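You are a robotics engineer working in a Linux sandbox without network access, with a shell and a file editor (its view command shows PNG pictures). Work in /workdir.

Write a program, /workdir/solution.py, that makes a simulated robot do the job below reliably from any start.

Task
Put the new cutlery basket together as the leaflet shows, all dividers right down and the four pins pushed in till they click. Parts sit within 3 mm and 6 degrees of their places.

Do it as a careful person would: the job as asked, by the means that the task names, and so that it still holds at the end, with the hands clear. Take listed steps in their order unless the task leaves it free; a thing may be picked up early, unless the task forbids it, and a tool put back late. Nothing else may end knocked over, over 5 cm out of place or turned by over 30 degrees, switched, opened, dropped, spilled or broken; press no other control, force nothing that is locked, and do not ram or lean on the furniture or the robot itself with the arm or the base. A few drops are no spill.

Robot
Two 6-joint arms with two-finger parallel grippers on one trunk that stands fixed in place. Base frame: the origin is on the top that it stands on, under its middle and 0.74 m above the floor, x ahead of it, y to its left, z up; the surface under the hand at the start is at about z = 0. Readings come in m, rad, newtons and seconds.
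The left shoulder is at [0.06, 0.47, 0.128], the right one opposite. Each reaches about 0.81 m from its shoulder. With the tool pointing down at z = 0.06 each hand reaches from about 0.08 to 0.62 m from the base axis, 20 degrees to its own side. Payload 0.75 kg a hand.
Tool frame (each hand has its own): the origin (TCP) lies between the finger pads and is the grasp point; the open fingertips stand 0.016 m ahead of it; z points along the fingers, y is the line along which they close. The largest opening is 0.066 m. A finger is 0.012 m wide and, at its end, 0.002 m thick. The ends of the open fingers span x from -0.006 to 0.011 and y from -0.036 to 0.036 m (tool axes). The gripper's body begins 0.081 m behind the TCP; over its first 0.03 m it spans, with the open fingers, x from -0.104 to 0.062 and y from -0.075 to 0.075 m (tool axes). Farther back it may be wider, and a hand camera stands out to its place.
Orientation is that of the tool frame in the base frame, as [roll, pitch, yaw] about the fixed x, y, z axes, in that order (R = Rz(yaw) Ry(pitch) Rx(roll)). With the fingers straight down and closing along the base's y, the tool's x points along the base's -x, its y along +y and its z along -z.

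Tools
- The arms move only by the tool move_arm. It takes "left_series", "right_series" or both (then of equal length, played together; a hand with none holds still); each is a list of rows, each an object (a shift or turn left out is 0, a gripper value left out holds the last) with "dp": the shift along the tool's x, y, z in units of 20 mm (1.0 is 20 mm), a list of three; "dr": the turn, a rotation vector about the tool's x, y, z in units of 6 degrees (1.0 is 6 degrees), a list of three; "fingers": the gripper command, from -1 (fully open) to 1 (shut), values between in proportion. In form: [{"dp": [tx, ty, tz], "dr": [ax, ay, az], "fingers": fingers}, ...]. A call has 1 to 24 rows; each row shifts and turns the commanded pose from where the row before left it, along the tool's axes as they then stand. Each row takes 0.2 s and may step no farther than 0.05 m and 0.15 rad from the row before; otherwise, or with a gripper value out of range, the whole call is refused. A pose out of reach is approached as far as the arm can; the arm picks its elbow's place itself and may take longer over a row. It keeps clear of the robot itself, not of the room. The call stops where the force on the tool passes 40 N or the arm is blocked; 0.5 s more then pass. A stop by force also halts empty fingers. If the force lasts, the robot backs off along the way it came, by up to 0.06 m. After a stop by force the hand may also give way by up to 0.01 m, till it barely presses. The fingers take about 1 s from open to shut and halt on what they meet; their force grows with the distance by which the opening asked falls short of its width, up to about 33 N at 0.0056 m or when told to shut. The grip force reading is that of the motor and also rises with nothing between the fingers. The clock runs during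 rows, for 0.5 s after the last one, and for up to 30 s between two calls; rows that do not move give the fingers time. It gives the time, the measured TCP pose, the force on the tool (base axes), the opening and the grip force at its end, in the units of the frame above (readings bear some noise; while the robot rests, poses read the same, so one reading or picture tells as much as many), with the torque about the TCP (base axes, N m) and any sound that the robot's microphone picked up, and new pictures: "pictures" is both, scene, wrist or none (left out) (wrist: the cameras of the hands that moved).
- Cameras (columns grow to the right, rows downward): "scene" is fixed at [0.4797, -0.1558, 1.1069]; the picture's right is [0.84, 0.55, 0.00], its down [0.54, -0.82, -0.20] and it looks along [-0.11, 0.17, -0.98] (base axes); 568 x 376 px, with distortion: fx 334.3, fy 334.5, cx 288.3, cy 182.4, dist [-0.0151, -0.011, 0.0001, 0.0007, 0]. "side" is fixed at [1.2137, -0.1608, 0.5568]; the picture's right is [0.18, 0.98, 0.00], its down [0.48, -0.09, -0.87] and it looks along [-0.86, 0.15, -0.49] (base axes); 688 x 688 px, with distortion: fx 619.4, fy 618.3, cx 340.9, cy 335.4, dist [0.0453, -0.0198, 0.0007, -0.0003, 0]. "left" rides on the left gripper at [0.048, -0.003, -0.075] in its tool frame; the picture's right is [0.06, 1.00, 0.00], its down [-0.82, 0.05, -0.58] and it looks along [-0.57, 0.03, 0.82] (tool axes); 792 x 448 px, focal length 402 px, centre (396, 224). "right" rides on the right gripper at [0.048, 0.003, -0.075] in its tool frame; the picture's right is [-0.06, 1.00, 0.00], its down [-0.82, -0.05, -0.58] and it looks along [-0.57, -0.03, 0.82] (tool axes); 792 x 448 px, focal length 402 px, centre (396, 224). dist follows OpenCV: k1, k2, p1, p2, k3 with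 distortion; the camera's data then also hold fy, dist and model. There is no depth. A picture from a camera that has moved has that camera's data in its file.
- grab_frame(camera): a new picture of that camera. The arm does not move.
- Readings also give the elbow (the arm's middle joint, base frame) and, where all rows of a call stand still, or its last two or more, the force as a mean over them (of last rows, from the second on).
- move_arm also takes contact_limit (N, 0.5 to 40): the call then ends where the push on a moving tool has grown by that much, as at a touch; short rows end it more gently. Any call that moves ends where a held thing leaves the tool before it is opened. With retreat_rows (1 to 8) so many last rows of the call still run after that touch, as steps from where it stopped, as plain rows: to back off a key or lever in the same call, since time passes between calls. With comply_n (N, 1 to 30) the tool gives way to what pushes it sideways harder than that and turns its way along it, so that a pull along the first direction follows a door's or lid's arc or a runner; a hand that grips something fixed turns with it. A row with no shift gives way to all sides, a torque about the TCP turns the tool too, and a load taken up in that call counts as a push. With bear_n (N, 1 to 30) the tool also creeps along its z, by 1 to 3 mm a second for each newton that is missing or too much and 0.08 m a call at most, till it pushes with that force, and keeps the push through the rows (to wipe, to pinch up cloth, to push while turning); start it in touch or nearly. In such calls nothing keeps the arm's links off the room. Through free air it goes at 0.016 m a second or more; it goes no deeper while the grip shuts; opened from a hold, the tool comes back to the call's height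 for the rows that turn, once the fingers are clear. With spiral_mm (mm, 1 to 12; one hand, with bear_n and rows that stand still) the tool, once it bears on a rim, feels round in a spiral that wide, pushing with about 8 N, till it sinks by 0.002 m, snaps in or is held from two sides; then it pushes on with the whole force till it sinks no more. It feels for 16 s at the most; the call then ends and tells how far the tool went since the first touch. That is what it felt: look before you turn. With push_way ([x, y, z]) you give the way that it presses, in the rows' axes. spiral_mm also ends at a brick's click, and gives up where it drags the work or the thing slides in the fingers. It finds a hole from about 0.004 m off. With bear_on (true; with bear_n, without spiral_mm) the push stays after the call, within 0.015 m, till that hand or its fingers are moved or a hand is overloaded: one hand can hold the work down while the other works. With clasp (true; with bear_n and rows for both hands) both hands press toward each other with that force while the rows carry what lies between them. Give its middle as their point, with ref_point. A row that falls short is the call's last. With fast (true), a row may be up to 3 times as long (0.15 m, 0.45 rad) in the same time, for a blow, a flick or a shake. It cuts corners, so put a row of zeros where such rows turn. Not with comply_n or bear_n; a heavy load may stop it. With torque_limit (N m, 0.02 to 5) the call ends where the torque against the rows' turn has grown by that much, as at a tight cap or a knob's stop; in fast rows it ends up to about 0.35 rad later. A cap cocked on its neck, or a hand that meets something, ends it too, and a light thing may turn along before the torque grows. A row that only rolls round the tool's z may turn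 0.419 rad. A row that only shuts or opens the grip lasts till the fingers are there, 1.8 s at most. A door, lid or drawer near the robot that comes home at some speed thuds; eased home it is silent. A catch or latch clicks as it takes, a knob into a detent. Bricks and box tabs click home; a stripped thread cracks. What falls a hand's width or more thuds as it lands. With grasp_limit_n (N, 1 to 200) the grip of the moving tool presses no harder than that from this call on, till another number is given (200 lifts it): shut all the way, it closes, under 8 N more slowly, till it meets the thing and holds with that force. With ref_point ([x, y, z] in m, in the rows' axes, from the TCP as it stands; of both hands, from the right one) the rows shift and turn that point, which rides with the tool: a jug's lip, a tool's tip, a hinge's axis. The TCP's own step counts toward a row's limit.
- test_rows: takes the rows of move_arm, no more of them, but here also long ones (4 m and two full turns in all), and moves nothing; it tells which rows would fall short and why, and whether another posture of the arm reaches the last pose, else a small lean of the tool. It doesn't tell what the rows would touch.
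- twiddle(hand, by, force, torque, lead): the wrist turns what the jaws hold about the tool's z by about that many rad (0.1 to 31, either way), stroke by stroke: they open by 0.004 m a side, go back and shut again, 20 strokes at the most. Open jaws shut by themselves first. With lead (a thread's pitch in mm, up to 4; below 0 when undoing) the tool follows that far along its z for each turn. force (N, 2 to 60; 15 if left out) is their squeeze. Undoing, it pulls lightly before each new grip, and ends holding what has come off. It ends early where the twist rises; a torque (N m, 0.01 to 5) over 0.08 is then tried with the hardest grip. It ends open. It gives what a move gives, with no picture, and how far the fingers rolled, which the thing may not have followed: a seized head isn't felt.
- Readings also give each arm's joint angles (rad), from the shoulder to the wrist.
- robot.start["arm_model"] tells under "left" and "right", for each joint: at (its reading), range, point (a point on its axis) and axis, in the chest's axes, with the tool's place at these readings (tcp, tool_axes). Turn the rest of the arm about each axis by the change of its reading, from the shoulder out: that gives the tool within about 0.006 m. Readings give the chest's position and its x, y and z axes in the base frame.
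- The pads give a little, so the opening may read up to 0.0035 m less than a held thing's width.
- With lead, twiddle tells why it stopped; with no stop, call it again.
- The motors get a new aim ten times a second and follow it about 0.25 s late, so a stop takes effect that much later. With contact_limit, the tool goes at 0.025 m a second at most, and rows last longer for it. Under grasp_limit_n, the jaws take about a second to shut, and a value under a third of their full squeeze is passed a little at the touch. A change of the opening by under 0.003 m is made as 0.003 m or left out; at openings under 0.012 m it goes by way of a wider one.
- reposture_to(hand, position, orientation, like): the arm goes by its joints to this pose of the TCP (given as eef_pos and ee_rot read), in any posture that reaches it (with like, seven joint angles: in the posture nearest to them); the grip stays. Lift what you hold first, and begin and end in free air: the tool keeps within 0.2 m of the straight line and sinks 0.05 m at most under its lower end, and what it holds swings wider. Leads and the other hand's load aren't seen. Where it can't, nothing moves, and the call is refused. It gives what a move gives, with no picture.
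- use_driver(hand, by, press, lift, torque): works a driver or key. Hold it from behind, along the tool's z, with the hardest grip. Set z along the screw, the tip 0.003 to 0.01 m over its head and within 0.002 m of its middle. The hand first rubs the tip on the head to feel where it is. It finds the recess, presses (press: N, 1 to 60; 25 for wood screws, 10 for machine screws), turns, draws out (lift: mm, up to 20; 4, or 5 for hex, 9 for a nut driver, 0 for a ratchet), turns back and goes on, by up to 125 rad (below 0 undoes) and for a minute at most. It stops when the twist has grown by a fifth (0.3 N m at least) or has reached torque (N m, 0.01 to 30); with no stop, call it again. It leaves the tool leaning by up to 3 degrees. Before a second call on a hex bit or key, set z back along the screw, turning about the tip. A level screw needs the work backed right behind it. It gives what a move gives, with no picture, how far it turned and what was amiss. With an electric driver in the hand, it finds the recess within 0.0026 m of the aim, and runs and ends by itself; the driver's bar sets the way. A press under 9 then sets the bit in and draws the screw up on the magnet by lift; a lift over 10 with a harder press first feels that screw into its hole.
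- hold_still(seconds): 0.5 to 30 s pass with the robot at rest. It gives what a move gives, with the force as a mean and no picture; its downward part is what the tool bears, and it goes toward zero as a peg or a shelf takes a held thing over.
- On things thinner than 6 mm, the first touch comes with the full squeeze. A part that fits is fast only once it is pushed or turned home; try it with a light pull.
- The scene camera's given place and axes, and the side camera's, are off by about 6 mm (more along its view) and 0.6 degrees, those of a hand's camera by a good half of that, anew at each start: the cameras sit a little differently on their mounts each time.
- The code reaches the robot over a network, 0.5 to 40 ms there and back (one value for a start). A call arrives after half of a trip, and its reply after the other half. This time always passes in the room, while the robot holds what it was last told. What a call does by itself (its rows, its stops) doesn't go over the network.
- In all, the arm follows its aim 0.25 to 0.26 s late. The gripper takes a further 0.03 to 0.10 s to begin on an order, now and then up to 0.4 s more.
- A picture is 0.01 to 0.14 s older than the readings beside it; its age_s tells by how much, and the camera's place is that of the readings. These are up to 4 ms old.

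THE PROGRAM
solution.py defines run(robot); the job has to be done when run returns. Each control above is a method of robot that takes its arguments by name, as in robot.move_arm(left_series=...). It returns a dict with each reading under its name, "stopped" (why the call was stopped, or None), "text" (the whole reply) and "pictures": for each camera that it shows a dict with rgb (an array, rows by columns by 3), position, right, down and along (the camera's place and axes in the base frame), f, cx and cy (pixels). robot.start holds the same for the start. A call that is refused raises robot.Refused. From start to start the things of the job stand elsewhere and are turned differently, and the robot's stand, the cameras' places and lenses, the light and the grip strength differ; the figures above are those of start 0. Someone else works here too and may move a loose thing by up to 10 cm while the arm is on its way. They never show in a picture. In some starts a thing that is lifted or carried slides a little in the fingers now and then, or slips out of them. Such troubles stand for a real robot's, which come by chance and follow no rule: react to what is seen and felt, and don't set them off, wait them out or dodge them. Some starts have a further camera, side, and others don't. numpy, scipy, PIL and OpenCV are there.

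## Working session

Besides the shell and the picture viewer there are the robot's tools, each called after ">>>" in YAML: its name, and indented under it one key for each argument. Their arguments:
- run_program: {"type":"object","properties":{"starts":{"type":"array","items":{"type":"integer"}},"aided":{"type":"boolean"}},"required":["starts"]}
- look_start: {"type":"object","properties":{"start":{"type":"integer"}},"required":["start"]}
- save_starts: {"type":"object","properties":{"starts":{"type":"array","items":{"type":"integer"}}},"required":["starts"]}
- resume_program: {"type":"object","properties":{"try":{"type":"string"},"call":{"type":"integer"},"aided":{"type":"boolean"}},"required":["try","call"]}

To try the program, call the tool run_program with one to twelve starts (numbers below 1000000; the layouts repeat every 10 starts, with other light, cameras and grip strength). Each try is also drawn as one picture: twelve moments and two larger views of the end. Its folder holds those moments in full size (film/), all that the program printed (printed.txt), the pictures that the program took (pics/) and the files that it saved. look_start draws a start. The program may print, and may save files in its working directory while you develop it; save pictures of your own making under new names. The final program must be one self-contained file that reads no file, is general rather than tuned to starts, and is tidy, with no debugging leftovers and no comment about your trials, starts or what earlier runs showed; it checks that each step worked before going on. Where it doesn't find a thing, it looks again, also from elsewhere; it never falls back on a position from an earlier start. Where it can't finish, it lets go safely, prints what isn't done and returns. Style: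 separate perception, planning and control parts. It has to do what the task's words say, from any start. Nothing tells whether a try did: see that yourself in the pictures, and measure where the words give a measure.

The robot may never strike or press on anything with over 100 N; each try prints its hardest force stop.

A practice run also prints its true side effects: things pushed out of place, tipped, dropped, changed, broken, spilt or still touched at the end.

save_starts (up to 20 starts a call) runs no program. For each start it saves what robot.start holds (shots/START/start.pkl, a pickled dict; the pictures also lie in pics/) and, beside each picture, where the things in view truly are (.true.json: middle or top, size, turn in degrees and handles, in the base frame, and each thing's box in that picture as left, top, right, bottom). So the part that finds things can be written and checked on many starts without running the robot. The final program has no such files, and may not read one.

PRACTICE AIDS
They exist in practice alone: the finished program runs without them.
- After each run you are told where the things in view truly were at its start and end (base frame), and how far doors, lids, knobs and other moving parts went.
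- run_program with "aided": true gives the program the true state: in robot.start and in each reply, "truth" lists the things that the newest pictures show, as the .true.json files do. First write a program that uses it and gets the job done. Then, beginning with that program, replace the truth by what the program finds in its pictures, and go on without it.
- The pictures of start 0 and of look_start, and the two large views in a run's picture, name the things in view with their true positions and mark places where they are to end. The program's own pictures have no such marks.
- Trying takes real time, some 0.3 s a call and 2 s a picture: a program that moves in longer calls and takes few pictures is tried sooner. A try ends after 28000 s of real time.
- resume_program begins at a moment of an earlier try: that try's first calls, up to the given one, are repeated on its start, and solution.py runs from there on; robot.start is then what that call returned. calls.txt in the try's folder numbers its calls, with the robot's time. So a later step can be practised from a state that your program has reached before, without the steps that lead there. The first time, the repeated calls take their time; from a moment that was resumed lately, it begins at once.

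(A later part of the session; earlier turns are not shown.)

```bash
cd /workdir; cat dev/src/26_search.py dev/src/45_scout.py
```

```text
class Plan:
    """A plan view of the table on a square grid, onto which pictures are projected height by height."""

    def __init__(self, centre, reach, step):
        self.step = step
        line = np.arange(-reach, reach + 1, step)
        self.places = np.stack(np.meshgrid(centre[0] + line, centre[1] + line), axis=-1)

    def layer(self, views, maps, height):
        """The mean of the views' maps where they show a height; nearer views count more, the unseen is 0."""
        points = np.dstack([self.places, np.full(self.places.shape[:2], height)])
        total, weights = 0, 1e-7
        for view, image in zip(views, maps):
            seen = carry(inv(view.frame), points)
            weight = view.shows(seen) * (view.focus / np.linalg.norm(seen, axis=2)) ** 2
            total, weights = total + weight * view.sample(image, view.pixels(seen)), weights + weight
        return (total / weights).astype(np.float32)

    def match(self, views, cues, turns):
        """For each cell the best score of a template and the turn that gives it.

        cues: for each cue its map in every view, its points in the template and the weight that they share.
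        """
        size = len(self.places)
        pad = int(max(np.hypot(*points[:, :2].T).max() for _, points, _ in cues) / self.step) + 2
        spots, layers = np.vstack([points[:, :2] for _, points, _ in cues]), []
        for maps, points, weight in cues:
            heights = {z: np.pad(self.layer(views, maps, z) * np.float32(weight / len(points)), pad)
                       for z in np.unique(points[:, 2])}
            layers += [heights[z] for z in points[:, 2]]
        best, best_turn = np.full((size, size), -np.inf, np.float32), np.zeros((size, size))
        for turn in turns:
            cells = np.round(spots @ rot(turn * Z)[:2, :2].T / self.step).astype(int) + pad
            score = sum(layer[row:row + size, column:column + size] for (column, row), layer in zip(cells, layers))
            best_turn[score > best] = turn
            best = np.maximum(best, score)
        return best, best_turn

    def peaks(self, views, cues, turns, count=1, apart=0):
        """The best places of a template, as (score, pose on the table); apart spans the room that each takes."""
        score, turn = self.match(views, cues, turns)
        found = []
        for _ in range(count):
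            cell = np.unravel_index(score.argmax(), score.shape)
            frame = pose(np.r_[self.places[cell], 0], turn[cell] * Z)
            found.append((float(score[cell]), frame))
            score[(np.abs((self.places - self.places[cell]) @ frame[:2, :2]) < apart).all(-1)] = -np.inf
        return found


def circle(radius, heights, count=8):
    angles = np.arange(count) * 2 * np.pi / count
    return np.array([(radius * np.cos(a), radius * np.sin(a), z) for a in angles for z in heights])


def rectangle(x, y, heights, count=7):
    line = np.linspace(-1, 1, count)
    return np.vstack([block((-x, x), y * line, heights), block(x * line, (-y, y), heights)])


def find_basket(views):
    """The basket's rough pose: a grey patch of its size on the wooden board. None if there is none."""
    board = [cv2.blur(2 * np.max([colour_share(view.rgb, colour) for colour in ("wood", *TINTS)], axis=0) - 1, (3, 3))
             for view in views]
    cues = [(board, block(np.linspace(-125, 125, 6), np.linspace(-95, 95, 5), [BOARD_TOP + 30]), -0.25),
            (board, rectangle(128, 98, [BOARD_TOP + WALL_TOP]), -0.25), (board, rectangle(160, 128, [BOARD_TOP]), 0.5)]
    _, frame = Plan((400, 0), 560, 10).peaks(views, cues, np.arange(0, 180, 6) * DEG)[0]
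    turns = heading(frame[:, 0]) + np.arange(-8, 9, 2) * DEG
    score, frame = Plan(frame[:2, 3], 240, 3).peaks(views, cues, turns)[0]
    note("basket", round(score, 2))  # DEV
    return raised(frame, BOARD_TOP) if score > 0.45 else None


def find_leaflet(views, basket):
    """The pose of the leaflet, a bright printed sheet that faces a long side of the basket, or None."""
    paper, ink, edges = [], [], []
    for view in views:
        grey = np.log(view.rgb.mean(2) + 10)
        warmth = (view.rgb[..., 0] - view.rgb[..., 2]) / (view.rgb.sum(2) + 25)
        cream = ramp(warmth, 0.005, 0.03) * ramp(warmth, 0.11, 0.07)
        paper.append(cv2.GaussianBlur(0.5 * cream + np.clip(grey - np.median(grey), -0.3, 0.5), (0, 0), 1))
        ink.append(cv2.blur(ramp(cv2.morphologyEx(grey, cv2.MORPH_BLACKHAT, np.ones((25, 25), np.uint8)), 0.3, 0.8),
                            (9, 9)))
        features = cv2.GaussianBlur(np.dstack([grey, 8 * warmth]), (0, 0), 0.8)
        slope = np.sqrt(sum(np.sum(change ** 2, axis=2) for change in np.gradient(features, axis=(0, 1))))
        edges.append(cv2.GaussianBlur(ramp(slope, 0.015, 0.05), (0, 0), 0.7))

    def sheet(margin):
        edge = rectangle(LEAFLET.half[0] + margin, LEAFLET.half[2] / 2 + margin, [0], 9)
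        return np.round(carry(LEAFLET_LEAN, edge[:, [0, 2, 1]] + LEAFLET.half[2] / 2 * Z))

    cues = [(paper, sheet(-8), 1), (paper, sheet(12), -0.8), (ink, sheet(-60), 0.6), (ink, sheet(-10), -0.3),
            (edges, sheet(0), 0.6), (edges, sheet(12), -0.4)]
    trials = []
    for side in (0, np.pi):
        facing = basket @ pose(turn=side * Z)
        turns = heading(facing[:, 0]) + np.arange(-36, 37, 4) * DEG
        trials += Plan(carry(facing, 330 * Y), 440, 8).peaks(views, cues, turns)
    frame = max(trials, key=first)[1]
    score, frame = Plan(frame[:2, 3], 300, 3).peaks(views, cues, heading(frame[:, 0]) + np.arange(-5, 6) * DEG)[0]
    note("leaflet", round(score, 2), [round(t[0], 2) for t in trials])  # DEV
    return frame @ LEAFLET_LEAN if score > 0.55 else None


def find_posts(view):
    """Likely poses of upright posts in a near view: a dark bore in a bright, even ring. The likeliest first."""
    eye, rays = view.frame[:3, 3], view.rays(view.spots()) @ view.frame[:3, :3].T
    rays = rays[rays[:, 2] < -0.35]
    tops = eye + rays * (BOARD_TOP / 2 + 2 * POST.half[2] - eye[2]) / rays[:, 2:]
    if not len(tops):
        return []
    bore, ring, beyond = (view.sample(view.rgb.min(2), view.pixels(carry(inv(view.frame), tops[:, None] + circle(r, [0], 12))))
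                          for r in (2.5, 6.8, 12))
    scores = (2 * ring.min(1) - bore.mean(1) - np.median(beyond, axis=1)) / (ring.max(1) + 20)
    scores[(ring.min(1) < 0.7 * ring.max(1)) | (np.linalg.norm(tops - eye, axis=1) > 450)] = 0
    note("posts", [(round(float(scores[k]), 2), where(pose(tops[k]))) for k in np.argsort(-scores)[:6] if scores[k] > 0.45])  # DEV
    return [pose(tops[k] - POST.half[2] * Z) for k in np.argsort(-scores)[:12] if scores[k] > 0.45]


def find_standing(shape, view, centre, reach, count):
    """Likely poses of parts of one kind that stand on the board, the likeliest first."""
    turns, apart, step = np.arange(0, 180, 1.5) * DEG, (2 * shape.half[0], 22), 3
    if shape is POST:
        return find_posts(view) if view.hand else []
    if shape is PIN:
        template = [(circle(6, (78, 86)), 0.6), (block([0], [0], (45, 55, 65)), 0.4), (circle(18, [82]), -0.5)]
        turns, apart, step = [0], 16, 2
    elif shape is RIM:
        template, apart = [(rectangle(*CORNERS[0], (12, 19), 11), 1), (rectangle(*CORNERS[0] - 16, [15]), -0.5)], 100
    else:
        line = np.linspace(-0.95, 0.95, 12) * shape.half[0]
        template = [(block(line, [0], (15, 32, 49)), 1), (block(line, (-12, 12), [49]), -0.5),
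                    (block((shape.half[0] + 10) * np.array([-1, 1]), [0], [40]), -0.2)]
    maps = [colour_share(view.rgb, shape.colour)]
    cues = [(maps, points + BOARD_TOP * Z, weight) for points, weight in template]
    found = Plan(centre, reach + np.hypot(*shape.half[:2]) + 20, step).peaks([view], cues, turns, count, apart)
    note(shape.name, [(round(s, 2), where(f)) for s, f in found if s > 0.2])  # DEV
    return [raised(frame, BOARD_TOP + shape.half[2]) for score, frame in found if score > 0.2]


def find_lying_posts(view, centre):
    """Likely poses of posts that lie on their side near a point, the likeliest first."""
    axis, maps = np.linspace(-0.85, 0.85, 7) * POST.half[2], [colour_share(view.rgb, POST.colour)]
    template = [(block(axis, (-5, 0, 5), [11]), 1), (block(axis, (-14, 14), [9]), -0.7),
                (block((-32, 32), (-5, 5), [9]), -0.3)]
    cues = [(maps, points + BOARD_TOP * Z, weight) for points, weight in template]
    found = Plan(centre, 200, 2).peaks([view], cues, np.arange(0, 180, 5) * DEG, 4, 20)
    note("lying", [(round(s, 2), where(f)) for s, f in found if s > 0.2])  # DEV
    return [frame @ pose((BOARD_TOP + POST.half[0]) * Z, np.pi / 2 * Y) for score, frame in found if score > 0.2]


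class Silhouettes:
    """Seeks the pose in which a part covers the pixels of its colour that no other part explains."""
    CELL = 4

    def __init__(self, views, shape, others):
        self.views, self.shape, self.layers = views, shape, []
        alike = np.array([part.shape.colour == shape.colour or part.shape is LEAFLET for part in others.owners] + [False])
        for view in views:
            size = view.free.shape[::-1]
            grid = np.dstack(np.meshgrid(*(np.arange(0, side, self.CELL) + (self.CELL - 1) / 2 for side in size)))
            depth, owner = others.cast(view.frame[:3, 3], view.rays(grid).reshape(-1, 3) @ view.frame[:3, :3].T)
            depth, taken = (cv2.resize(np.float32(image).reshape(grid.shape[:2]), size, interpolation=cv2.INTER_NEAREST)
                            for image in (np.minimum(depth, 1e4), alike[owner]))
            telling = view.free * (1 - cv2.dilate(taken, np.ones((9, 9))))
            self.layers.append(np.float32(np.dstack([telling * colour_share(view.rgb, shape.colour), telling, depth])))

    def patch(self, centre, reach):
        """Where the largest unexplained patch of the last view lies, if there is one near the table's top."""
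        view, mask = self.views[-1], cv2.morphologyEx(np.uint8(self.layers[-1][..., 0] > 0.5), cv2.MORPH_OPEN, np.ones((3, 3)))
        _, _, stats, middles = cv2.connectedComponentsWithStats(mask)
        rays = view.rays(middles[1:]) @ view.frame[:3, :3].T
        depths = (view.frame[2, 3] - 40) / np.maximum(-rays[:, 2], 1e-3)
        places = view.frame[:3, 3] + depths[:, None] * rays
        areas = stats[1:, 4] * (depths / view.focus) ** 2 * (np.linalg.norm(places - centre, axis=1) < reach)
        return places[areas.argmax()] if areas.max(initial=0) > 2.5 * self.shape.half.max() else None

    def scores(self, turns, places, count, strictness):
        """For many poses, the area of colour that the part would cover less that of other colours."""
        points, normals = (values[:count] for values in self.shape.skin)
        total = 0
        for view, layers in zip(self.views, self.layers):
            to_camera = inv(view.frame)
            axes = (to_camera[:3, :3] @ turns.as_matrix()).transpose(0, 2, 1)
            seen = points @ axes + carry(to_camera, places)[:, None]
            area = np.maximum(-((normals @ axes) * seen).sum(-1), 0) / np.maximum(seen[..., 2], 60) ** 3
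            colour, telling, depth = np.moveaxis(view.sample(layers, view.pixels(seen)), -1, 0)
            gain = (colour - strictness * (telling - colour)) * (seen[..., 2] < depth + 4) * (seen[..., 2] > 20)
            total = total + (area * gain).mean(1)
        return total

    def search(self, start, axes, sigma, rng):
        """Breeds ever better poses within about sigma of a start, along and about the given axes of its frame."""
        def poses(genes):
            turns = (Rotation.from_matrix((start @ axes)[:3, :3]) * Rotation.from_euler("xyz", genes[:, 3:])
                     * Rotation.from_matrix(axes[:3, :3].T))
            return turns, carry(start @ axes, genes[:, :3]) - turns.apply(axes[:3, 3])

        genes = np.vstack([np.zeros(6), rng.normal(size=(4000, 6)) * sigma])
        for progress in np.linspace(0, 1, 30):
            scores = self.scores(*poses(genes), int(120 * 10 ** progress), min(0.2 + 1.5 * progress, 1))
            best = genes[np.argsort(-scores)[:int(60 * 0.15 ** progress)]]
            young = best[rng.integers(0, len(best), int(900 * 0.2 ** progress))]
            step = np.minimum(sigma, spread(40, 30)) * 0.7 * 0.03 ** progress
            genes = np.vstack([best, young + rng.normal(size=young.shape) * step * rng.choice((0, 0.3, 1), young.shape)])
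        turns, places = poses(genes[:1])
        return pose(places[0], turns.as_matrix()[0])
# ======================================================================================
# The job
# ======================================================================================

class Scout:
    """Takes pictures from suitable places, to find the kit and to keep the filter up to date."""
    RANGE = 480
    VIEWPOINTS = ((280, 65), (200, 45), (240, 75), (310, 45))  # distance and elevation

    def __init__(self, robot, belief, planner, crew):
        self.robot, self.belief, self.planner, self.crew = robot, belief, planner, crew
        self.tracker, self.scene_shift = Tracker(belief), np.eye(4)
        self.lost, self.last_seen, self.failures = set(), None, 0

    def view(self, camera):
        view = View(self.robot.grab_frame(camera=camera)["pictures"][camera], camera if camera in HANDS else None)
        if camera == "scene":
            view.frame = self.scene_shift @ view.frame
        view.mask_arms(self.belief)
        return view

    def leeway(self, part):
        """How far a part may have moved unnoticed: in the fingers, by settling, or because someone shifted it."""
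        if part.is_astray or part.parent is self.planner.basket:
            return spread(12, 8)
        return spread((20, 0.5, 20), (1, 15, 1)) if part.parent else spread((45, 45, 0.5), (0.3, 0.3, 20))

    def see(self, part, hands, wider=None):
        """Updates the filter from new pictures and tells whether they show a part, if need be in a wider range."""
        basket, views = self.planner.basket, [self.view(hand) for hand in hands if hand]
        found = self.tracker.track(views, basket)
        if wider is not None and (part.is_astray or min(found[part], default=0) <= Tracker.SURE):
            found[part] = self.tracker.seek(views, part, wider, found[part])
        shares = [share for other in found if basket in (other, other.parent) for share in found[other]]
        basket.is_checked = max(shares, default=1) > 0.35
        part.is_checked = max(found[part], default=0) > Tracker.SEEN
        seen(self, views, part, found)  # DEV
        return part.is_checked

    def orbit(self, points, hands=HANDS):
        """Aims a camera at some points from one place after another; gives the hand each time."""
        tried = []
        for distance, elevation in self.VIEWPOINTS:
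            if hand := self.crew.watch(hands, points, unlike=tried, distance=distance, elevation=elevation):
                tried.append(self.belief.eye(hand))
                yield hand

    def inspect(self, part):
        """Looks for a part from several places near where it should be; tells whether it is there."""
        hands = [hand for hand in HANDS if hand != part.parent]
        return any(self.see(part, [hand], self.leeway(part)) for hand in self.orbit(self.belief.corners(part), hands))

    def confirm(self, part):
        """Makes sure where a part is, or gives it up as lost."""
        if not self.inspect(part):
            if part.parent not in HANDS:
                self.lose(part)
            raise Trouble(f"a {part.shape.name} is not where it was")

    def examine(self, part):
        """Shows a divider that was picked up after a fall to both cameras, to learn how and which way up it is held."""
        hand, grip = part.parent, part.grip
        self.crew.go(hand, self.planner.display(hand))
        self.belief.loosen(part, spread(3, 4))
        self.belief.square(part)
        observer = self.crew.watch([OTHER[hand]], self.belief.corners(part), across=self.belief.pose(part)[:3, 0], distance=260)
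        if not self.see(part, (observer, hand), self.leeway(part)):
            self.confirm(part)
        held = self.belief.relative(hand, part)[0]
        part.grip = max(grip, grip.flipped(), key=lambda option: np.sum(option.hold[:3, :3] * held[:3, :3]))
        part.is_astray = False
        note("  examined", part.grip is grip, log(inv(part.grip.hold) @ held) / spread(1, 1))  # DEV

    def lose(self, part):
        """Forgets a part, to be sought from where it was last."""
        self.lost.add(part.shape)
        self.last_seen = self.belief.pose(part)[:3, 3]
        self.belief.remove_part(part)

    def overview(self):
        """The basket's rough pose and the leaflet's, from the scene camera or else with all the others."""
        views = []
        for cameras in (["scene"], self.robot.start["pictures"]):
            views += [self.view(camera) for camera in cameras]
            basket = find_basket(views)
            leaflet = None if basket is None else find_leaflet(views, basket)
            if leaflet is not None:
                break
        if basket is None:
            raise Trouble("the basket was not found")
        return basket, leaflet

    def lock_on(self, hand):
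        """Ties a hand's camera to the basket."""
        basket = self.planner.basket
        for distance, elevation in self.VIEWPOINTS:
            floor = carry(self.belief.pose(basket), rectangle(100, 70, [FLOOR_TOP + 2], 2))
            if (self.crew.watch([hand], floor, distance=distance + 30, elevation=elevation + 5)
                    and self.tracker.lock_on(self.view(hand), basket)):
                return
        raise Trouble(f"the {hand} camera does not make out the basket")

    def survey(self):
        """Finds the basket and the leaflet."""
        for hand in HANDS:
            self.crew.rest(hand)
        rough, leaflet = self.overview()
        if leaflet is not None:
            self.belief.leaflet = leaflet
        sigma = spread((15, 15, 0.5), (0.1, 0.1, 3))
        if self.planner.basket is None:
            self.planner.basket = self.belief.add_part(BASKET, rough, sigma)
        else:
            if abs(log(inv(rough) @ self.belief.pose(self.planner.basket))[5]) > np.pi / 2:
                rough = rough @ pose(turn=np.pi * Z)
            self.belief.reset(self.planner.basket, None, rough, sigma)
        self.planner.basket.is_checked = False
        for hand in HANDS:
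            self.lock_on(hand)
            self.crew.move(hand, self.planner.rest(hand))
        shift = pose(self.belief.pose(self.planner.basket)[:3, 3] - rough[:3, 3])
        self.scene_shift = shift @ self.scene_shift
        if leaflet is not None:
            self.belief.leaflet = shift @ leaflet

    def missing(self):
        return [step.shape for step in STEPS if len(self.belief.of_shape(step.shape)) < len(step.seats)]

    def drop_seats(self, shape):
        """Where a lost part may have dropped into the basket, in the basket's frame."""
        handling = HANDLING[shape.name]
        return [raised(seat, 0.9 * handling.short) for seat in self.planner.free_seats(handling) if shape in self.lost]

    def guesses(self, shape, view, middle):
        """Rows of pose, sigma and parent for a missing part: in a seat, standing, or fallen over near a point."""
        basket = self.planner.basket
        for seat in self.drop_seats(shape) if view.hand else []:
            yield seat, spread((1, 1, 5), 1.5), basket
        if shape is POST or shape not in self.lost:
            for frame in find_standing(shape, view, self.belief.pose(basket)[:3, 3], self.RANGE, 6):
                yield frame, spread((8, 8, 6 if shape is POST else 0.5), (0.3, 0.3, 2)), None
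        if view.hand and shape is POST and shape in self.lost:
            for frame in find_lying_posts(view, middle):
                yield frame, spread(6, (10, 8, 1)), None

    def add_found(self, view, middle=None):
        """Adds the missing parts that a view shows. Distant and fallen ones remain to be checked."""
        for shape in self.missing():
            for part in self.belief.of_shape(shape):
                if part.is_checked:
                    view.hide(carry(inv(view.frame), self.belief.corners(part, margin=3 if view.hand else 12)))
            for guess in self.guesses(shape, view, middle):
                part = self.belief.add_part(shape, *guess)
                part.is_astray = not self.belief.is_upright(part)
                state, is_likely = self.belief.save(), part.parent or self.planner.has_room(part)
                if is_likely and view.hand:
                    is_likely = (self.tracker.fit(view, part) or 0) > Tracker.SURE
                    is_likely = is_likely and (part.parent or self.planner.has_room(part))
                    part.is_checked = not part.is_astray
                if not is_likely:
                    self.belief.restore(state)
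                    self.belief.remove_part(part)
                else:  # DEV
                    note(" add", shape.name, where(self.belief.pose(part)), part.is_checked, bool(part.parent))  # DEV
                if shape not in self.missing():
                    break
            view.mask_arms(self.belief)
        for shape in self.lost.intersection(self.missing()) - {POST}:
            self.trace(shape, view)

    def trace(self, shape, view):
        """Follows up a stray patch of a lost part's colour from several places, and adds the part however it lies."""
        basket, views, reach = self.planner.basket, [], 0.6 * shape.half.max()
        place = Silhouettes([view], shape, self.belief.solids()).patch(self.belief.pose(basket)[:3, 3], self.RANGE + 100)
        note(" patch", view.hand, place is not None and where(pose(place)))  # DEV
        for hand in [] if place is None else self.orbit(place + rectangle(reach, reach, [0], 2)):
            views.append(self.view(hand))
            self.tracker.track(views[-1:], basket)
            place = Silhouettes(views[-1:], shape, self.belief.solids()).patch(place, 3 * reach + 40)
            if place is None:
                return
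            if len(views) < 3:
                continue
            part = self.belief.add_part(shape, pose(place), np.zeros(6))
            part.is_astray = part.is_checked = True
            sigma = spread((reach / 2 + 10, reach / 2 + 10, 30), (20, 20, 180) if shape is RIM else (180, 15, 180))
            if self.tracker.seek(views, part, sigma, []):
                if self.planner.in_basket(self.belief.pose(part)[:3, 3]):
                    self.belief.attach(part, basket)
                note(" traced", where(self.belief.pose(part)), (inv(BF) @ self.belief.pose(part))[:3, 2] * 100)  # DEV
                return
            self.belief.remove_part(part)

    def find(self):
        """Looks for the missing parts: where the scene camera suggests them, then ever farther from the last loss."""
        basket, tried = self.planner.basket, collections.defaultdict(list)
        self.add_found(self.view("scene"))
        near = self.belief.pose(basket)[:3, 3] if self.last_seen is None else self.last_seen
        line = np.arange(-self.RANGE, self.RANGE + 1, 40)
        unseen = carry(self.belief.pose(basket), block(line, line[np.abs(line) < 280], [40]))
        unseen = np.vstack([unseen[self.planner.in_open(unseen)]]
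                           + [carry(self.belief.pose(basket) @ seat, shape.half[2] * Z)
                              for shape in self.missing() for seat in self.drop_seats(shape)])
        for _ in range(30):
            part = next((part for part in self.belief.parts if not part.is_checked and part is not basket), None)
            if part is not None:
                points = self.belief.corners(part)
            elif self.missing() and len(unseen):
                unseen = unseen[np.argsort(np.linalg.norm(unseen - near, axis=1))]
                close = np.linalg.norm(unseen - unseen[0], axis=1) < 70
                points, unseen = unseen[close], unseen[~close]
            else:
                break
            distance, elevation = self.VIEWPOINTS[(len(tried[part]) + self.failures) % len(self.VIEWPOINTS)]
            hand = self.crew.watch(HANDS, points, unlike=tried[part], distance=distance, elevation=elevation)
            if hand:
                view = self.view(hand)
                self.tracker.track([view], basket)
                seen(self, [view], part or basket, LAST["found"])  # DEV
                self.add_found(view, points.mean(0))
                local = carry(inv(view.frame), unseen)
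                unseen = unseen[~view.shows(local) | (local[:, 2] > 350)]
                for other in self.belief.parts:
                    if other.is_astray and not tried[other]:
                        tried[other].append(self.belief.eye(hand))
            if part is not None and not part.is_checked:
                tried[part].append(self.belief.eye(hand or HANDS[0]))
                if len(tried[part]) == 3:
                    self.belief.remove_part(part)
        if self.missing():
            self.failures += 1
            self.lost.update(self.missing())
```

```bash
cd /workdir; cat dev/src/50_job.py; cat dev/gather.py
```

```text
class Insertion:
    """Brings the part in a hand to its seat, lowers it in and lets go, while the other hand's camera looks on."""
    HOVER, ATTEMPTS = 6, 6
    CARRIED, MOVED, TOUCHED = spread((2, 0.3, 2), (1, 3, 0.5)), spread((0.3, 0.1, 0.3), (0.1, 0.3, 0.1)), \
        spread((1, 0.3, 1), (1, 2, 0.5))  # how far the part may have shifted in the fingers

    def __init__(self, job, part, seat):
        self.belief, self.planner, self.crew, self.scout = job.belief, job.planner, job.crew, job.scout
        self.hand, self.part, self.arm = part.parent, part, job.crew.arms[part.parent]
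        self.handling, self.seat, self.observer = HANDLING[part.shape.name], seat, None
        self.first = self.belief.relative(self.hand, part)[0]  # DEV

    def place(self, height):
        """The pose of the part at a height above its seat."""
        return raised(self.belief.pose(self.planner.basket) @ self.seat, height)

    def tool(self, height):
        return self.place(height) @ self.belief.relative(self.hand, self.part)[0]

    def posture(self, height, aside=np.zeros(3)):
        q = self.arm.link.inverse(pose(aside) @ self.tool(height))
        if q is None:
            raise Trouble(f"the {self.hand} arm does not reach far enough")
        return q

    def height(self):
        return self.planner.height(self.part, self.seat)

    def nod(self, height):
        """The turn of the shoulder alone that lowers every corner of the part by at least a height."""
        q = self.posture(self.handling.entry)
        corners = self.belief.corners(self.part, self.place(self.handling.entry))
        return np.eye(6)[1] * height / min(abs(self.arm.link.jacobian(q, point)[2, 1]) for point in corners)

    def observe(self, across):
        """Sets the other hand's camera to see the part's entry, and a level direction from the side."""
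        corners = self.belief.corners(self.part, self.place(self.handling.entry + self.HOVER))
        self.observer = self.crew.watch([OTHER[self.hand]], corners, [self.posture(self.handling.short)], across=across,
                                        elevation=40, distance=200 if self.part.shape.is_round else 280)

    def line_of_sight(self, hand):
        return self.belief.pose(self.part)[:3, 3] - self.belief.eye(hand)

    def look(self, slip):
        """Measures where the part is in the fingers and over the basket."""
        if self.arm.is_empty():
            raise Trouble(f"a {self.part.shape.name} has slipped out of the fingers")
        self.belief.loosen(self.part, slip)
        self.belief.square(self.part)
        if not self.scout.see(self.part, (self.observer, self.hand), self.scout.leeway(self.part)):
            self.observe(self.line_of_sight(self.observer or self.hand))
            if not self.scout.see(self.part, (self.observer, self.hand), 1.5 * self.scout.leeway(self.part)):
                raise Trouble(f"the {self.part.shape.name} in the fingers is not to be seen")
        if not self.planner.basket.is_checked:
            raise Trouble("the basket is not where it was")
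        note("   off", log(inv(self.seat) @ self.belief.relative(self.part, self.planner.basket)[0]) / spread(1, 1), round(self.doubt(), 1), "hold", log(inv(self.first) @ self.belief.relative(self.hand, self.part)[0]) / spread(1, 1))  # DEV

    def doubt(self):
        """How unsure it is where the part's underside is, sideways and in slacks."""
        at_foot = adjoint(inv(self.handling.foot))[:2] / self.handling.slack[:2, None]
        return np.sqrt(np.linalg.eigvalsh(at_foot @ self.belief.doubt(self.part, self.planner.basket) @ at_foot.T)[-1])

    def align(self, aside):
        """Sets the part just above its entry, so that a nod of the shoulder takes it in."""
        slack, may_move = self.handling.slack, True
        for number in range(6):
            hover = self.arm.link.forward(self.posture(self.handling.entry - 1, aside) - self.nod(self.HOVER + 1))[0]
            focus = self.belief.relative(self.part, self.hand)[0] @ self.handling.foot
            error = np.linalg.norm(self.arm.error(hover, focus, slack))
            if number and may_move and self.doubt() > 0.8:
                may_move = False
                self.observe(self.line_of_sight(self.observer or self.hand))
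            elif number and error < 1.2:
                return
            else:
                if error > 4:
                    self.arm.slide(hover)
                if self.arm.settle(hover, focus, slack) < 1.5 and number and error < 2.5:
                    return
            self.look(self.MOVED)

    def enter(self):
        """Nods the part in and tells whether it has gone in."""
        self.arm.follow([self.belief.angles(self.hand) + self.nod(self.height() - self.handling.entry + 7)], free=False)
        note("   entered", round(self.height() - self.handling.entry, 1))  # DEV
        self.belief.loosen(self.planner.basket, spread((0.5, 0.5, 0.1), (0.05, 0.05, 0.1)))
        self.look(self.TOUCHED)
        return self.planner.excess(self.part, self.seat)[0] < self.handling.entry - 2

    def lower(self):
        """Slides the part down until it is deep enough or goes no farther; tells whether it may be let go."""
        with contextlib.suppress(Trouble):
            while (before := self.height()) > self.handling.short + 0.5:
                step = min(12, before - self.handling.short + 3)
                self.arm.slide(self.tool(before - step), free=False)
                note("   lowered", round(self.height(), 1), LAST[self.hand + "_force"])  # DEV
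                if before - self.height() < 0.3 * step:
                    break
        return self.height() < (self.handling.entry - 4 if self.handling.short else 12)

    def release(self):
        part, basket, fall = self.part, self.planner.basket, min(self.height(), 10)
        self.belief.attach(part, basket)
        part.is_checked = False
        self.belief.loosen(part, spread((1, 1, 2 + abs(fall)), 1 + part.shape.is_round))
        self.belief.loosen(basket, spread((1, 1, 0.1), (0.05, 0.05, 0.3)))
        self.arm.let_go(part.grip.width + 14)
        self.scout.see(part, (self.observer, self.hand), spread((5, 5, 10 + abs(self.height())), 5))
        note("  seated", log(inv(self.seat) @ self.belief.relative(part, basket)[0]) / spread(1, 1))  # DEV

    def run(self):
        entry = self.handling.entry
        self.crew.go(self.hand, self.tool(entry + 25), self.tool(self.handling.short))
        self.observe(self.line_of_sight(self.hand) if self.part.shape.is_round else self.place(0)[:3, 0])
        self.look(self.CARRIED)
        for attempt in range(self.ATTEMPTS):
            self.align(rot(2.4 * attempt * Z) @ X * (attempt > 1) * 0.4 * attempt)
            if self.enter() and self.lower():
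                return self.release()
            self.arm.slide(raised(self.belief.pose(self.hand), entry + self.HOVER + 4 - self.height()), free=False)
            self.observe(self.line_of_sight(self.observer or self.hand))
            self.look(self.TOUCHED)
        raise Trouble(f"a {self.part.shape.name} does not go in")


class Job:
    """Picks, seats, presses and checks the parts in the leaflet's order."""
    GRIP_SLACK = spread((2.0, 1.3, 2.0), (1.5, 2.5, 1.2))
    RIGHT_DOWN, TOLERANCE = 1.5, 3
    MOST_FORCE, PRESSES, PIN_PRESSES, MOST_TROUBLES = 31, 3, 6, 10

    def __init__(self, robot):
        self.belief = Belief(robot.start)
        self.planner = Planner(self.belief)
        self.crew = Crew(robot, self.belief, self.planner)
        self.scout = Scout(robot, self.belief, self.planner, self.crew)
        self.origin = self.goal = None

    def reach(self, part, hand, grip):
        """Brings the open fingers round a part; tells whether it was near enough to its place for that."""
        arm, lift = self.crew.arms[hand], self.planner.lift(part)

        def tool(back=0):
            return self.belief.pose(part) @ grip.tool @ pose(-back * Z)

        planned = tool(APPROACH)
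        self.crew.go(hand, planned, tool(), raised(tool(), lift))
        arm.fingers(Arm.FULL_OPENING)
        if not self.scout.see(part, [hand], self.scout.leeway(part)):
            self.scout.confirm(part)
            self.crew.go(hand, planned, tool(), raised(tool(), lift))
        if np.linalg.norm(tool(APPROACH)[:3, 3] - planned[:3, 3]) > 20:
            return False
        arm.fingers(grip.opening)
        if np.linalg.norm(arm.error(tool(APPROACH), np.eye(4), self.GRIP_SLACK)) > 5:
            arm.slide(tool(APPROACH))
        for back in (20, 0) if part.is_astray or part.parent in HANDS else (0,):
            arm.slide(tool(back))
            arm.settle(tool(back), np.eye(4), self.GRIP_SLACK, 4)
            self.scout.see(part, [hand])
            arm.settle(tool(back), np.eye(4), self.GRIP_SLACK, 5)
        if grip.by_edges:
            arm.slide(tool(-4), free=False)
        return True

    def pick(self, part, hand, grip):
        """Grips a part and lifts it free, or takes it over from the other hand."""
        arm, lift, holder = self.crew.arms[hand], self.planner.lift(part), part.parent
        self.planner.misses[hand, grip.width, grip.opening] += part.is_astray
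        if not self.reach(part, hand, grip):
            return
        arm.fingers(0)
        note("  gripped", round(self.belief.gap[hand], 1), log(inv(grip.tool) @ self.belief.relative(hand, part)[0]) / spread(1, 1))  # DEV
        if not 0.5 * grip.width < self.belief.gap[hand] < 1.15 * grip.width + 3:
            part.is_checked = False
            arm.let_go(grip.opening)
            raise Trouble(f"the fingers missed a {part.shape.name}")
        self.belief.empty_holders += self.belief.holders([part])
        self.belief.displace(part, grip.motion)
        self.origin, part.is_checked, part.grip, part.presses = self.belief.pose(part), True, grip, 0
        self.belief.attach(part, hand)
        self.belief.loosen(part, spread((0.7, 2, 0.7), (2, 1, 2)))
        self.belief.square(part)
        if holder in HANDS:
            self.crew.arms[holder].let_go(min(self.belief.gap[holder] + 22, Arm.FULL_OPENING))
            self.crew.rest(holder)
        else:
            arm.slide(raised(self.belief.pose(hand), lift), free=False)

    def deliver(self, part):
        """Seats a held part. A divider that cannot go in as it is held is passed to the other hand."""
        if part.is_astray and part.shape in DIVIDERS:
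            self.scout.examine(part)
        part.is_astray = False
        seat = self.planner.destination(part, self.goal)
        if seat is not None:
            Insertion(self, part, seat).run()
        elif part.shape in DIVIDERS:
            tool, grip = self.planner.handover(part)
            self.crew.go(part.parent, tool)
            self.belief.loosen(part, spread(1, 2))
            self.belief.square(part)
            self.pick(part, OTHER[part.parent], grip)
        else:
            raise Cramped(f"a {part.shape.name} cannot be seated as it is held")

    def press(self, part, seat):
        """Pushes a part's highest spot down with the shut fingertips. Later presses also lean it to one side."""
        handling, basket = HANDLING[part.shape.name], self.planner.basket
        spot = max(handling.spots, key=lambda point: carry(self.belief.pose(part), point)[2])
        seat = min((seat @ turn for turn in handling.turns),
                   key=lambda turned: np.linalg.norm(turned - self.belief.relative(part, basket)[0]))
        planned, start = carry(self.belief.pose(basket) @ seat, spot), self.planner.excess(part, seat)[0]
        sideways = rot(2.4 * part.presses * Z) @ X * 3 * (part.presses > 1)
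        part.presses += 1
        hand, tool = self.planner.pressing(part, planned, start)
        arm, tip = self.crew.arms[hand], pose(carry(inv(tool), planned))
        note("  press", hand, "tilt", round(np.arccos(-tool[2, 2]) / DEG))  # DEV
        self.crew.go(hand, raised(tool, start + APPROACH), tool)
        self.scout.see(part, [hand])
        arm.fingers(0)
        home = carry(self.belief.pose(basket) @ seat, spot)
        way = carry(self.belief.pose(part), spot) - home

        def line(height):
            """From the spot's home to where it passes a height; a leaning pin comes upright on the way."""
            return np.r_[way[:2] * ramp(height, 10, max(way[2], 11)), height]

        def aim(shift):
            return pose(home + shift - planned) @ tool

        arm.slide(aim(line(way[2] + 4)))
        arm.settle(aim(line(way[2] + 4)), tip, spread((1.2, 1.2, 3), 4))
        force, clicks, now, trim = 2, arm.clicks, line(way[2] + 4), np.zeros(3)
        with contextlib.suppress(Trouble):
            while arm.clicks == clicks and (handling.short or now[2] > 0.3):
                before, goal = now[2], max(now[2] - 8, -1)
                if force + before - goal > self.MOST_FORCE:
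                    break
                arm.push(aim(line(goal) + trim), sideways - force * Z)
                now = (self.belief.pose(hand) @ tip)[:3, 3] - home
                note("   push", round(force), now, LAST[hand + "_force"])  # DEV
                drift = now - line(now[2])
                trim -= 0.7 * (drift - np.clip(drift, -1.5, 1.5))
                force += np.clip(0.6 * (now[2] - goal), 0, 3) + 1.5 * (before - now[2] < 1)
                if now[2] < -5:
                    break
        part.has_clicked |= arm.clicks > clicks
        if part.shape.is_round:
            self.belief.reset(part, basket, raised(seat, np.clip(now[2], 0, way[2])), spread((1, 1, 2), 1))
        else:
            self.belief.loosen(part, spread((1, 1, start), (1, 3, 0.5)))
        self.belief.loosen(basket, spread((1, 1, 0.1), (0.05, 0.05, 0.3)))
        part.is_checked = False
        arm.slide(raised(self.belief.pose(hand), APPROACH), free=False)
        arm.fingers(Arm.FULL_OPENING)
        self.scout.see(part, [hand], spread((3, 3, 6 + start / 2), 3))
        part.is_checked |= part.has_clicked
        note("  pressed", way, np.array(self.planner.excess(part, seat)))  # DEV

    def is_home(self, part, seat, tolerance):
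        """Whether a part is right down in its seat and, if it is one that clicks, has clicked."""
        if HANDLING[part.shape.name].short:
            return part.has_clicked and self.planner.height(part, seat) < 2 * self.TOLERANCE
        return self.planner.excess(part, seat)[0] < tolerance

    def advance(self, handling):
        """Does the next thing that a step of the leaflet needs; tells whether there was any."""
        basket, parts = self.planner.basket, self.belief.of_shape(handling.shape)
        if basket is None or not (basket.is_checked or self.scout.inspect(basket)):
            self.scout.survey()
            return True
        for part in parts:
            if part.parent in HANDS:
                self.deliver(part)
                return True
        for part in parts:
            if not part.is_checked:
                self.scout.confirm(part)
        occupants = [self.planner.occupant(handling, seat) for seat in handling.seats]
        for part, seat in zip(occupants, handling.seats):
            if part and not self.is_home(part, seat, self.TOLERANCE if part.presses else self.RIGHT_DOWN):
                if part.presses < (self.PIN_PRESSES if handling.short else self.PRESSES):
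                    self.press(part, seat)
                    return True
                if not handling.short:
                    self.fetch([part], [seat])
                    return True
        if all(occupants):
            return False
        if len(parts) < len(handling.seats):
            self.scout.find()
            if len(self.belief.of_shape(handling.shape)) > len(parts):
                return True
        loose = [part for part in self.belief.of_shape(handling.shape) if part not in occupants]
        if not loose:
            raise Trouble(f"a {handling.shape.name} was not found")
        self.fetch(loose, self.planner.free_seats(handling))
        return True

    def fetch(self, parts, seats):
        """Picks up one of some parts for one of some seats."""
        try:
            part, hand, grip, self.goal = self.planner.next_transfer(parts, seats)
        except Cramped:
            for part in parts:
                part.is_checked = False
            raise
        note(part.shape.name, hand, where(self.belief.pose(part)), "->", self.goal[:2, 3], "tilt", round(np.arccos(-(self.belief.pose(part) @ grip.tool)[2, 2]) / DEG), part.is_astray and (round(grip.width), round(grip.opening), log(grip.hold) / spread(1, 1)))  # DEV
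        self.pick(part, hand, grip)

    def recover(self):
        """Raises both hands clear of the work, and forgets a part that they have lost."""
        for hand, arm in self.crew.arms.items():
            with contextlib.suppress(Trouble):
                if self.belief.pose(hand)[2, 3] < 220 and not self.belief.held(OTHER[hand]):
                    arm.slide(raised(self.belief.pose(hand), 30), free=False)
            if (part := self.belief.held(hand)) and arm.is_empty():
                self.scout.lose(part)
        for hand, arm in self.crew.arms.items():
            with contextlib.suppress(Trouble):
                if not self.belief.held(hand):
                    self.crew.rest(hand)
                    arm.fingers(Arm.FULL_OPENING)

    def build(self, handling):
        """Does one step of the leaflet, trying again what goes wrong; tells whether it is done."""
        troubles = 0
        for _ in range(60):
            checkpoint(self, handling)  # DEV
            try:
                if not self.advance(handling):
                    return True
            except (Trouble, ValueError, cv2.error) as trouble:
                print(f"Trouble: {trouble}.")
                note("TROUBLE", trouble, "" if isinstance(trouble, Trouble) else traceback.format_exc()[-900:])  # DEV
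                troubles += 1
                change = {Brushed: 6, Cramped: -5}.get(type(trouble), 0)
                self.planner.leaflet_margin = max(self.planner.leaflet_margin + change, 0)
                self.recover()
                if troubles == self.MOST_TROUBLES:
                    break
        return False

    def put_back(self, hand):
        """Sets a part that cannot be seated down: where it was taken from, else on what is below it."""
        part, arm = self.belief.held(hand), self.crew.arms[hand]
        with contextlib.suppress(Trouble):
            above = raised(self.origin @ self.belief.relative(hand, part)[0], HANDLING[part.shape.name].entry + 15)
            self.crew.go(hand, above)
            arm.settle(above, np.eye(4), self.GRIP_SLACK / 2)
        with contextlib.suppress(Trouble):
            start = self.belief.pose(hand)
            for depth in range(8, int(self.belief.corners(part)[:, 2].min()), 8):
                arm.slide(raised(start, -depth), free=False)
                if self.belief.pose(hand)[2, 3] > start[2, 3] - depth + 5:
                    break
        self.belief.attach(part, None)
        arm.let_go(part.grip.opening)

    def unfinished(self):
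        """How many parts of each kind are not home."""
        return {step.shape.name: sum(
            self.planner.basket is None or not (part := self.planner.occupant(step, seat))
            or not self.is_home(part, seat, self.TOLERANCE) for seat in step.seats) for step in STEPS}

    def work(self):
        for handling in STEPS:
            if not self.build(handling):
                break
        for hand in filter(self.belief.held, HANDS):
            with contextlib.suppress(Trouble):
                self.put_back(hand)
        self.recover()
        left = [f"{count} x {name}" for name, count in self.unfinished().items() if count]
        print("Not in place: " + ", ".join(left) + "." if left else "The basket is put together; all four pins clicked.")


def run(robot):
    return dev_run(robot)  # DEV
    Job(robot).work()
"""saves the belief after every look of a run (code must match the run): python3 gather.py RUN UPTO -> looks/RUN.pkl"""
from replay import *
run=sys.argv[1];out=[];R=Replay(run)
class J: pass
def h(sc,views,part,found):
    n=len(S.LOG);j=J();j.scout=sc
    G=vars(S);names={id(v):k for k,v in G.items() if isinstance(v,Shape) or (isinstance(v,type) and v.__module__==Part.__module__)}
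    class P(pickle.Pickler):
        def persistent_id(s,o): return names.get(id(o))
    f=io.BytesIO();P(f).dump((sc.belief,part,sc.planner.basket))
    pics=[(v.hand,R.files[n-len(views)+k,v.hand],R.d['log'][n-len(views)+k][2]['pictures'][v.hand]) for k,v in enumerate(views) if (n-len(views)+k,v.hand) in R.files]
    out.append(dict(n=n,shape=part.shape.name,held=part.parent in HANDS,loose=part.parent is None,shares=found.get(part),data=f.getvalue(),pics=pics))
S.HOOK['seen']=h
replay(run,int(sys.argv[2]))
pickle.dump(out,open(f'/workdir/dev/looks/{run}.pkl','wb'));print(run,len(out))
```

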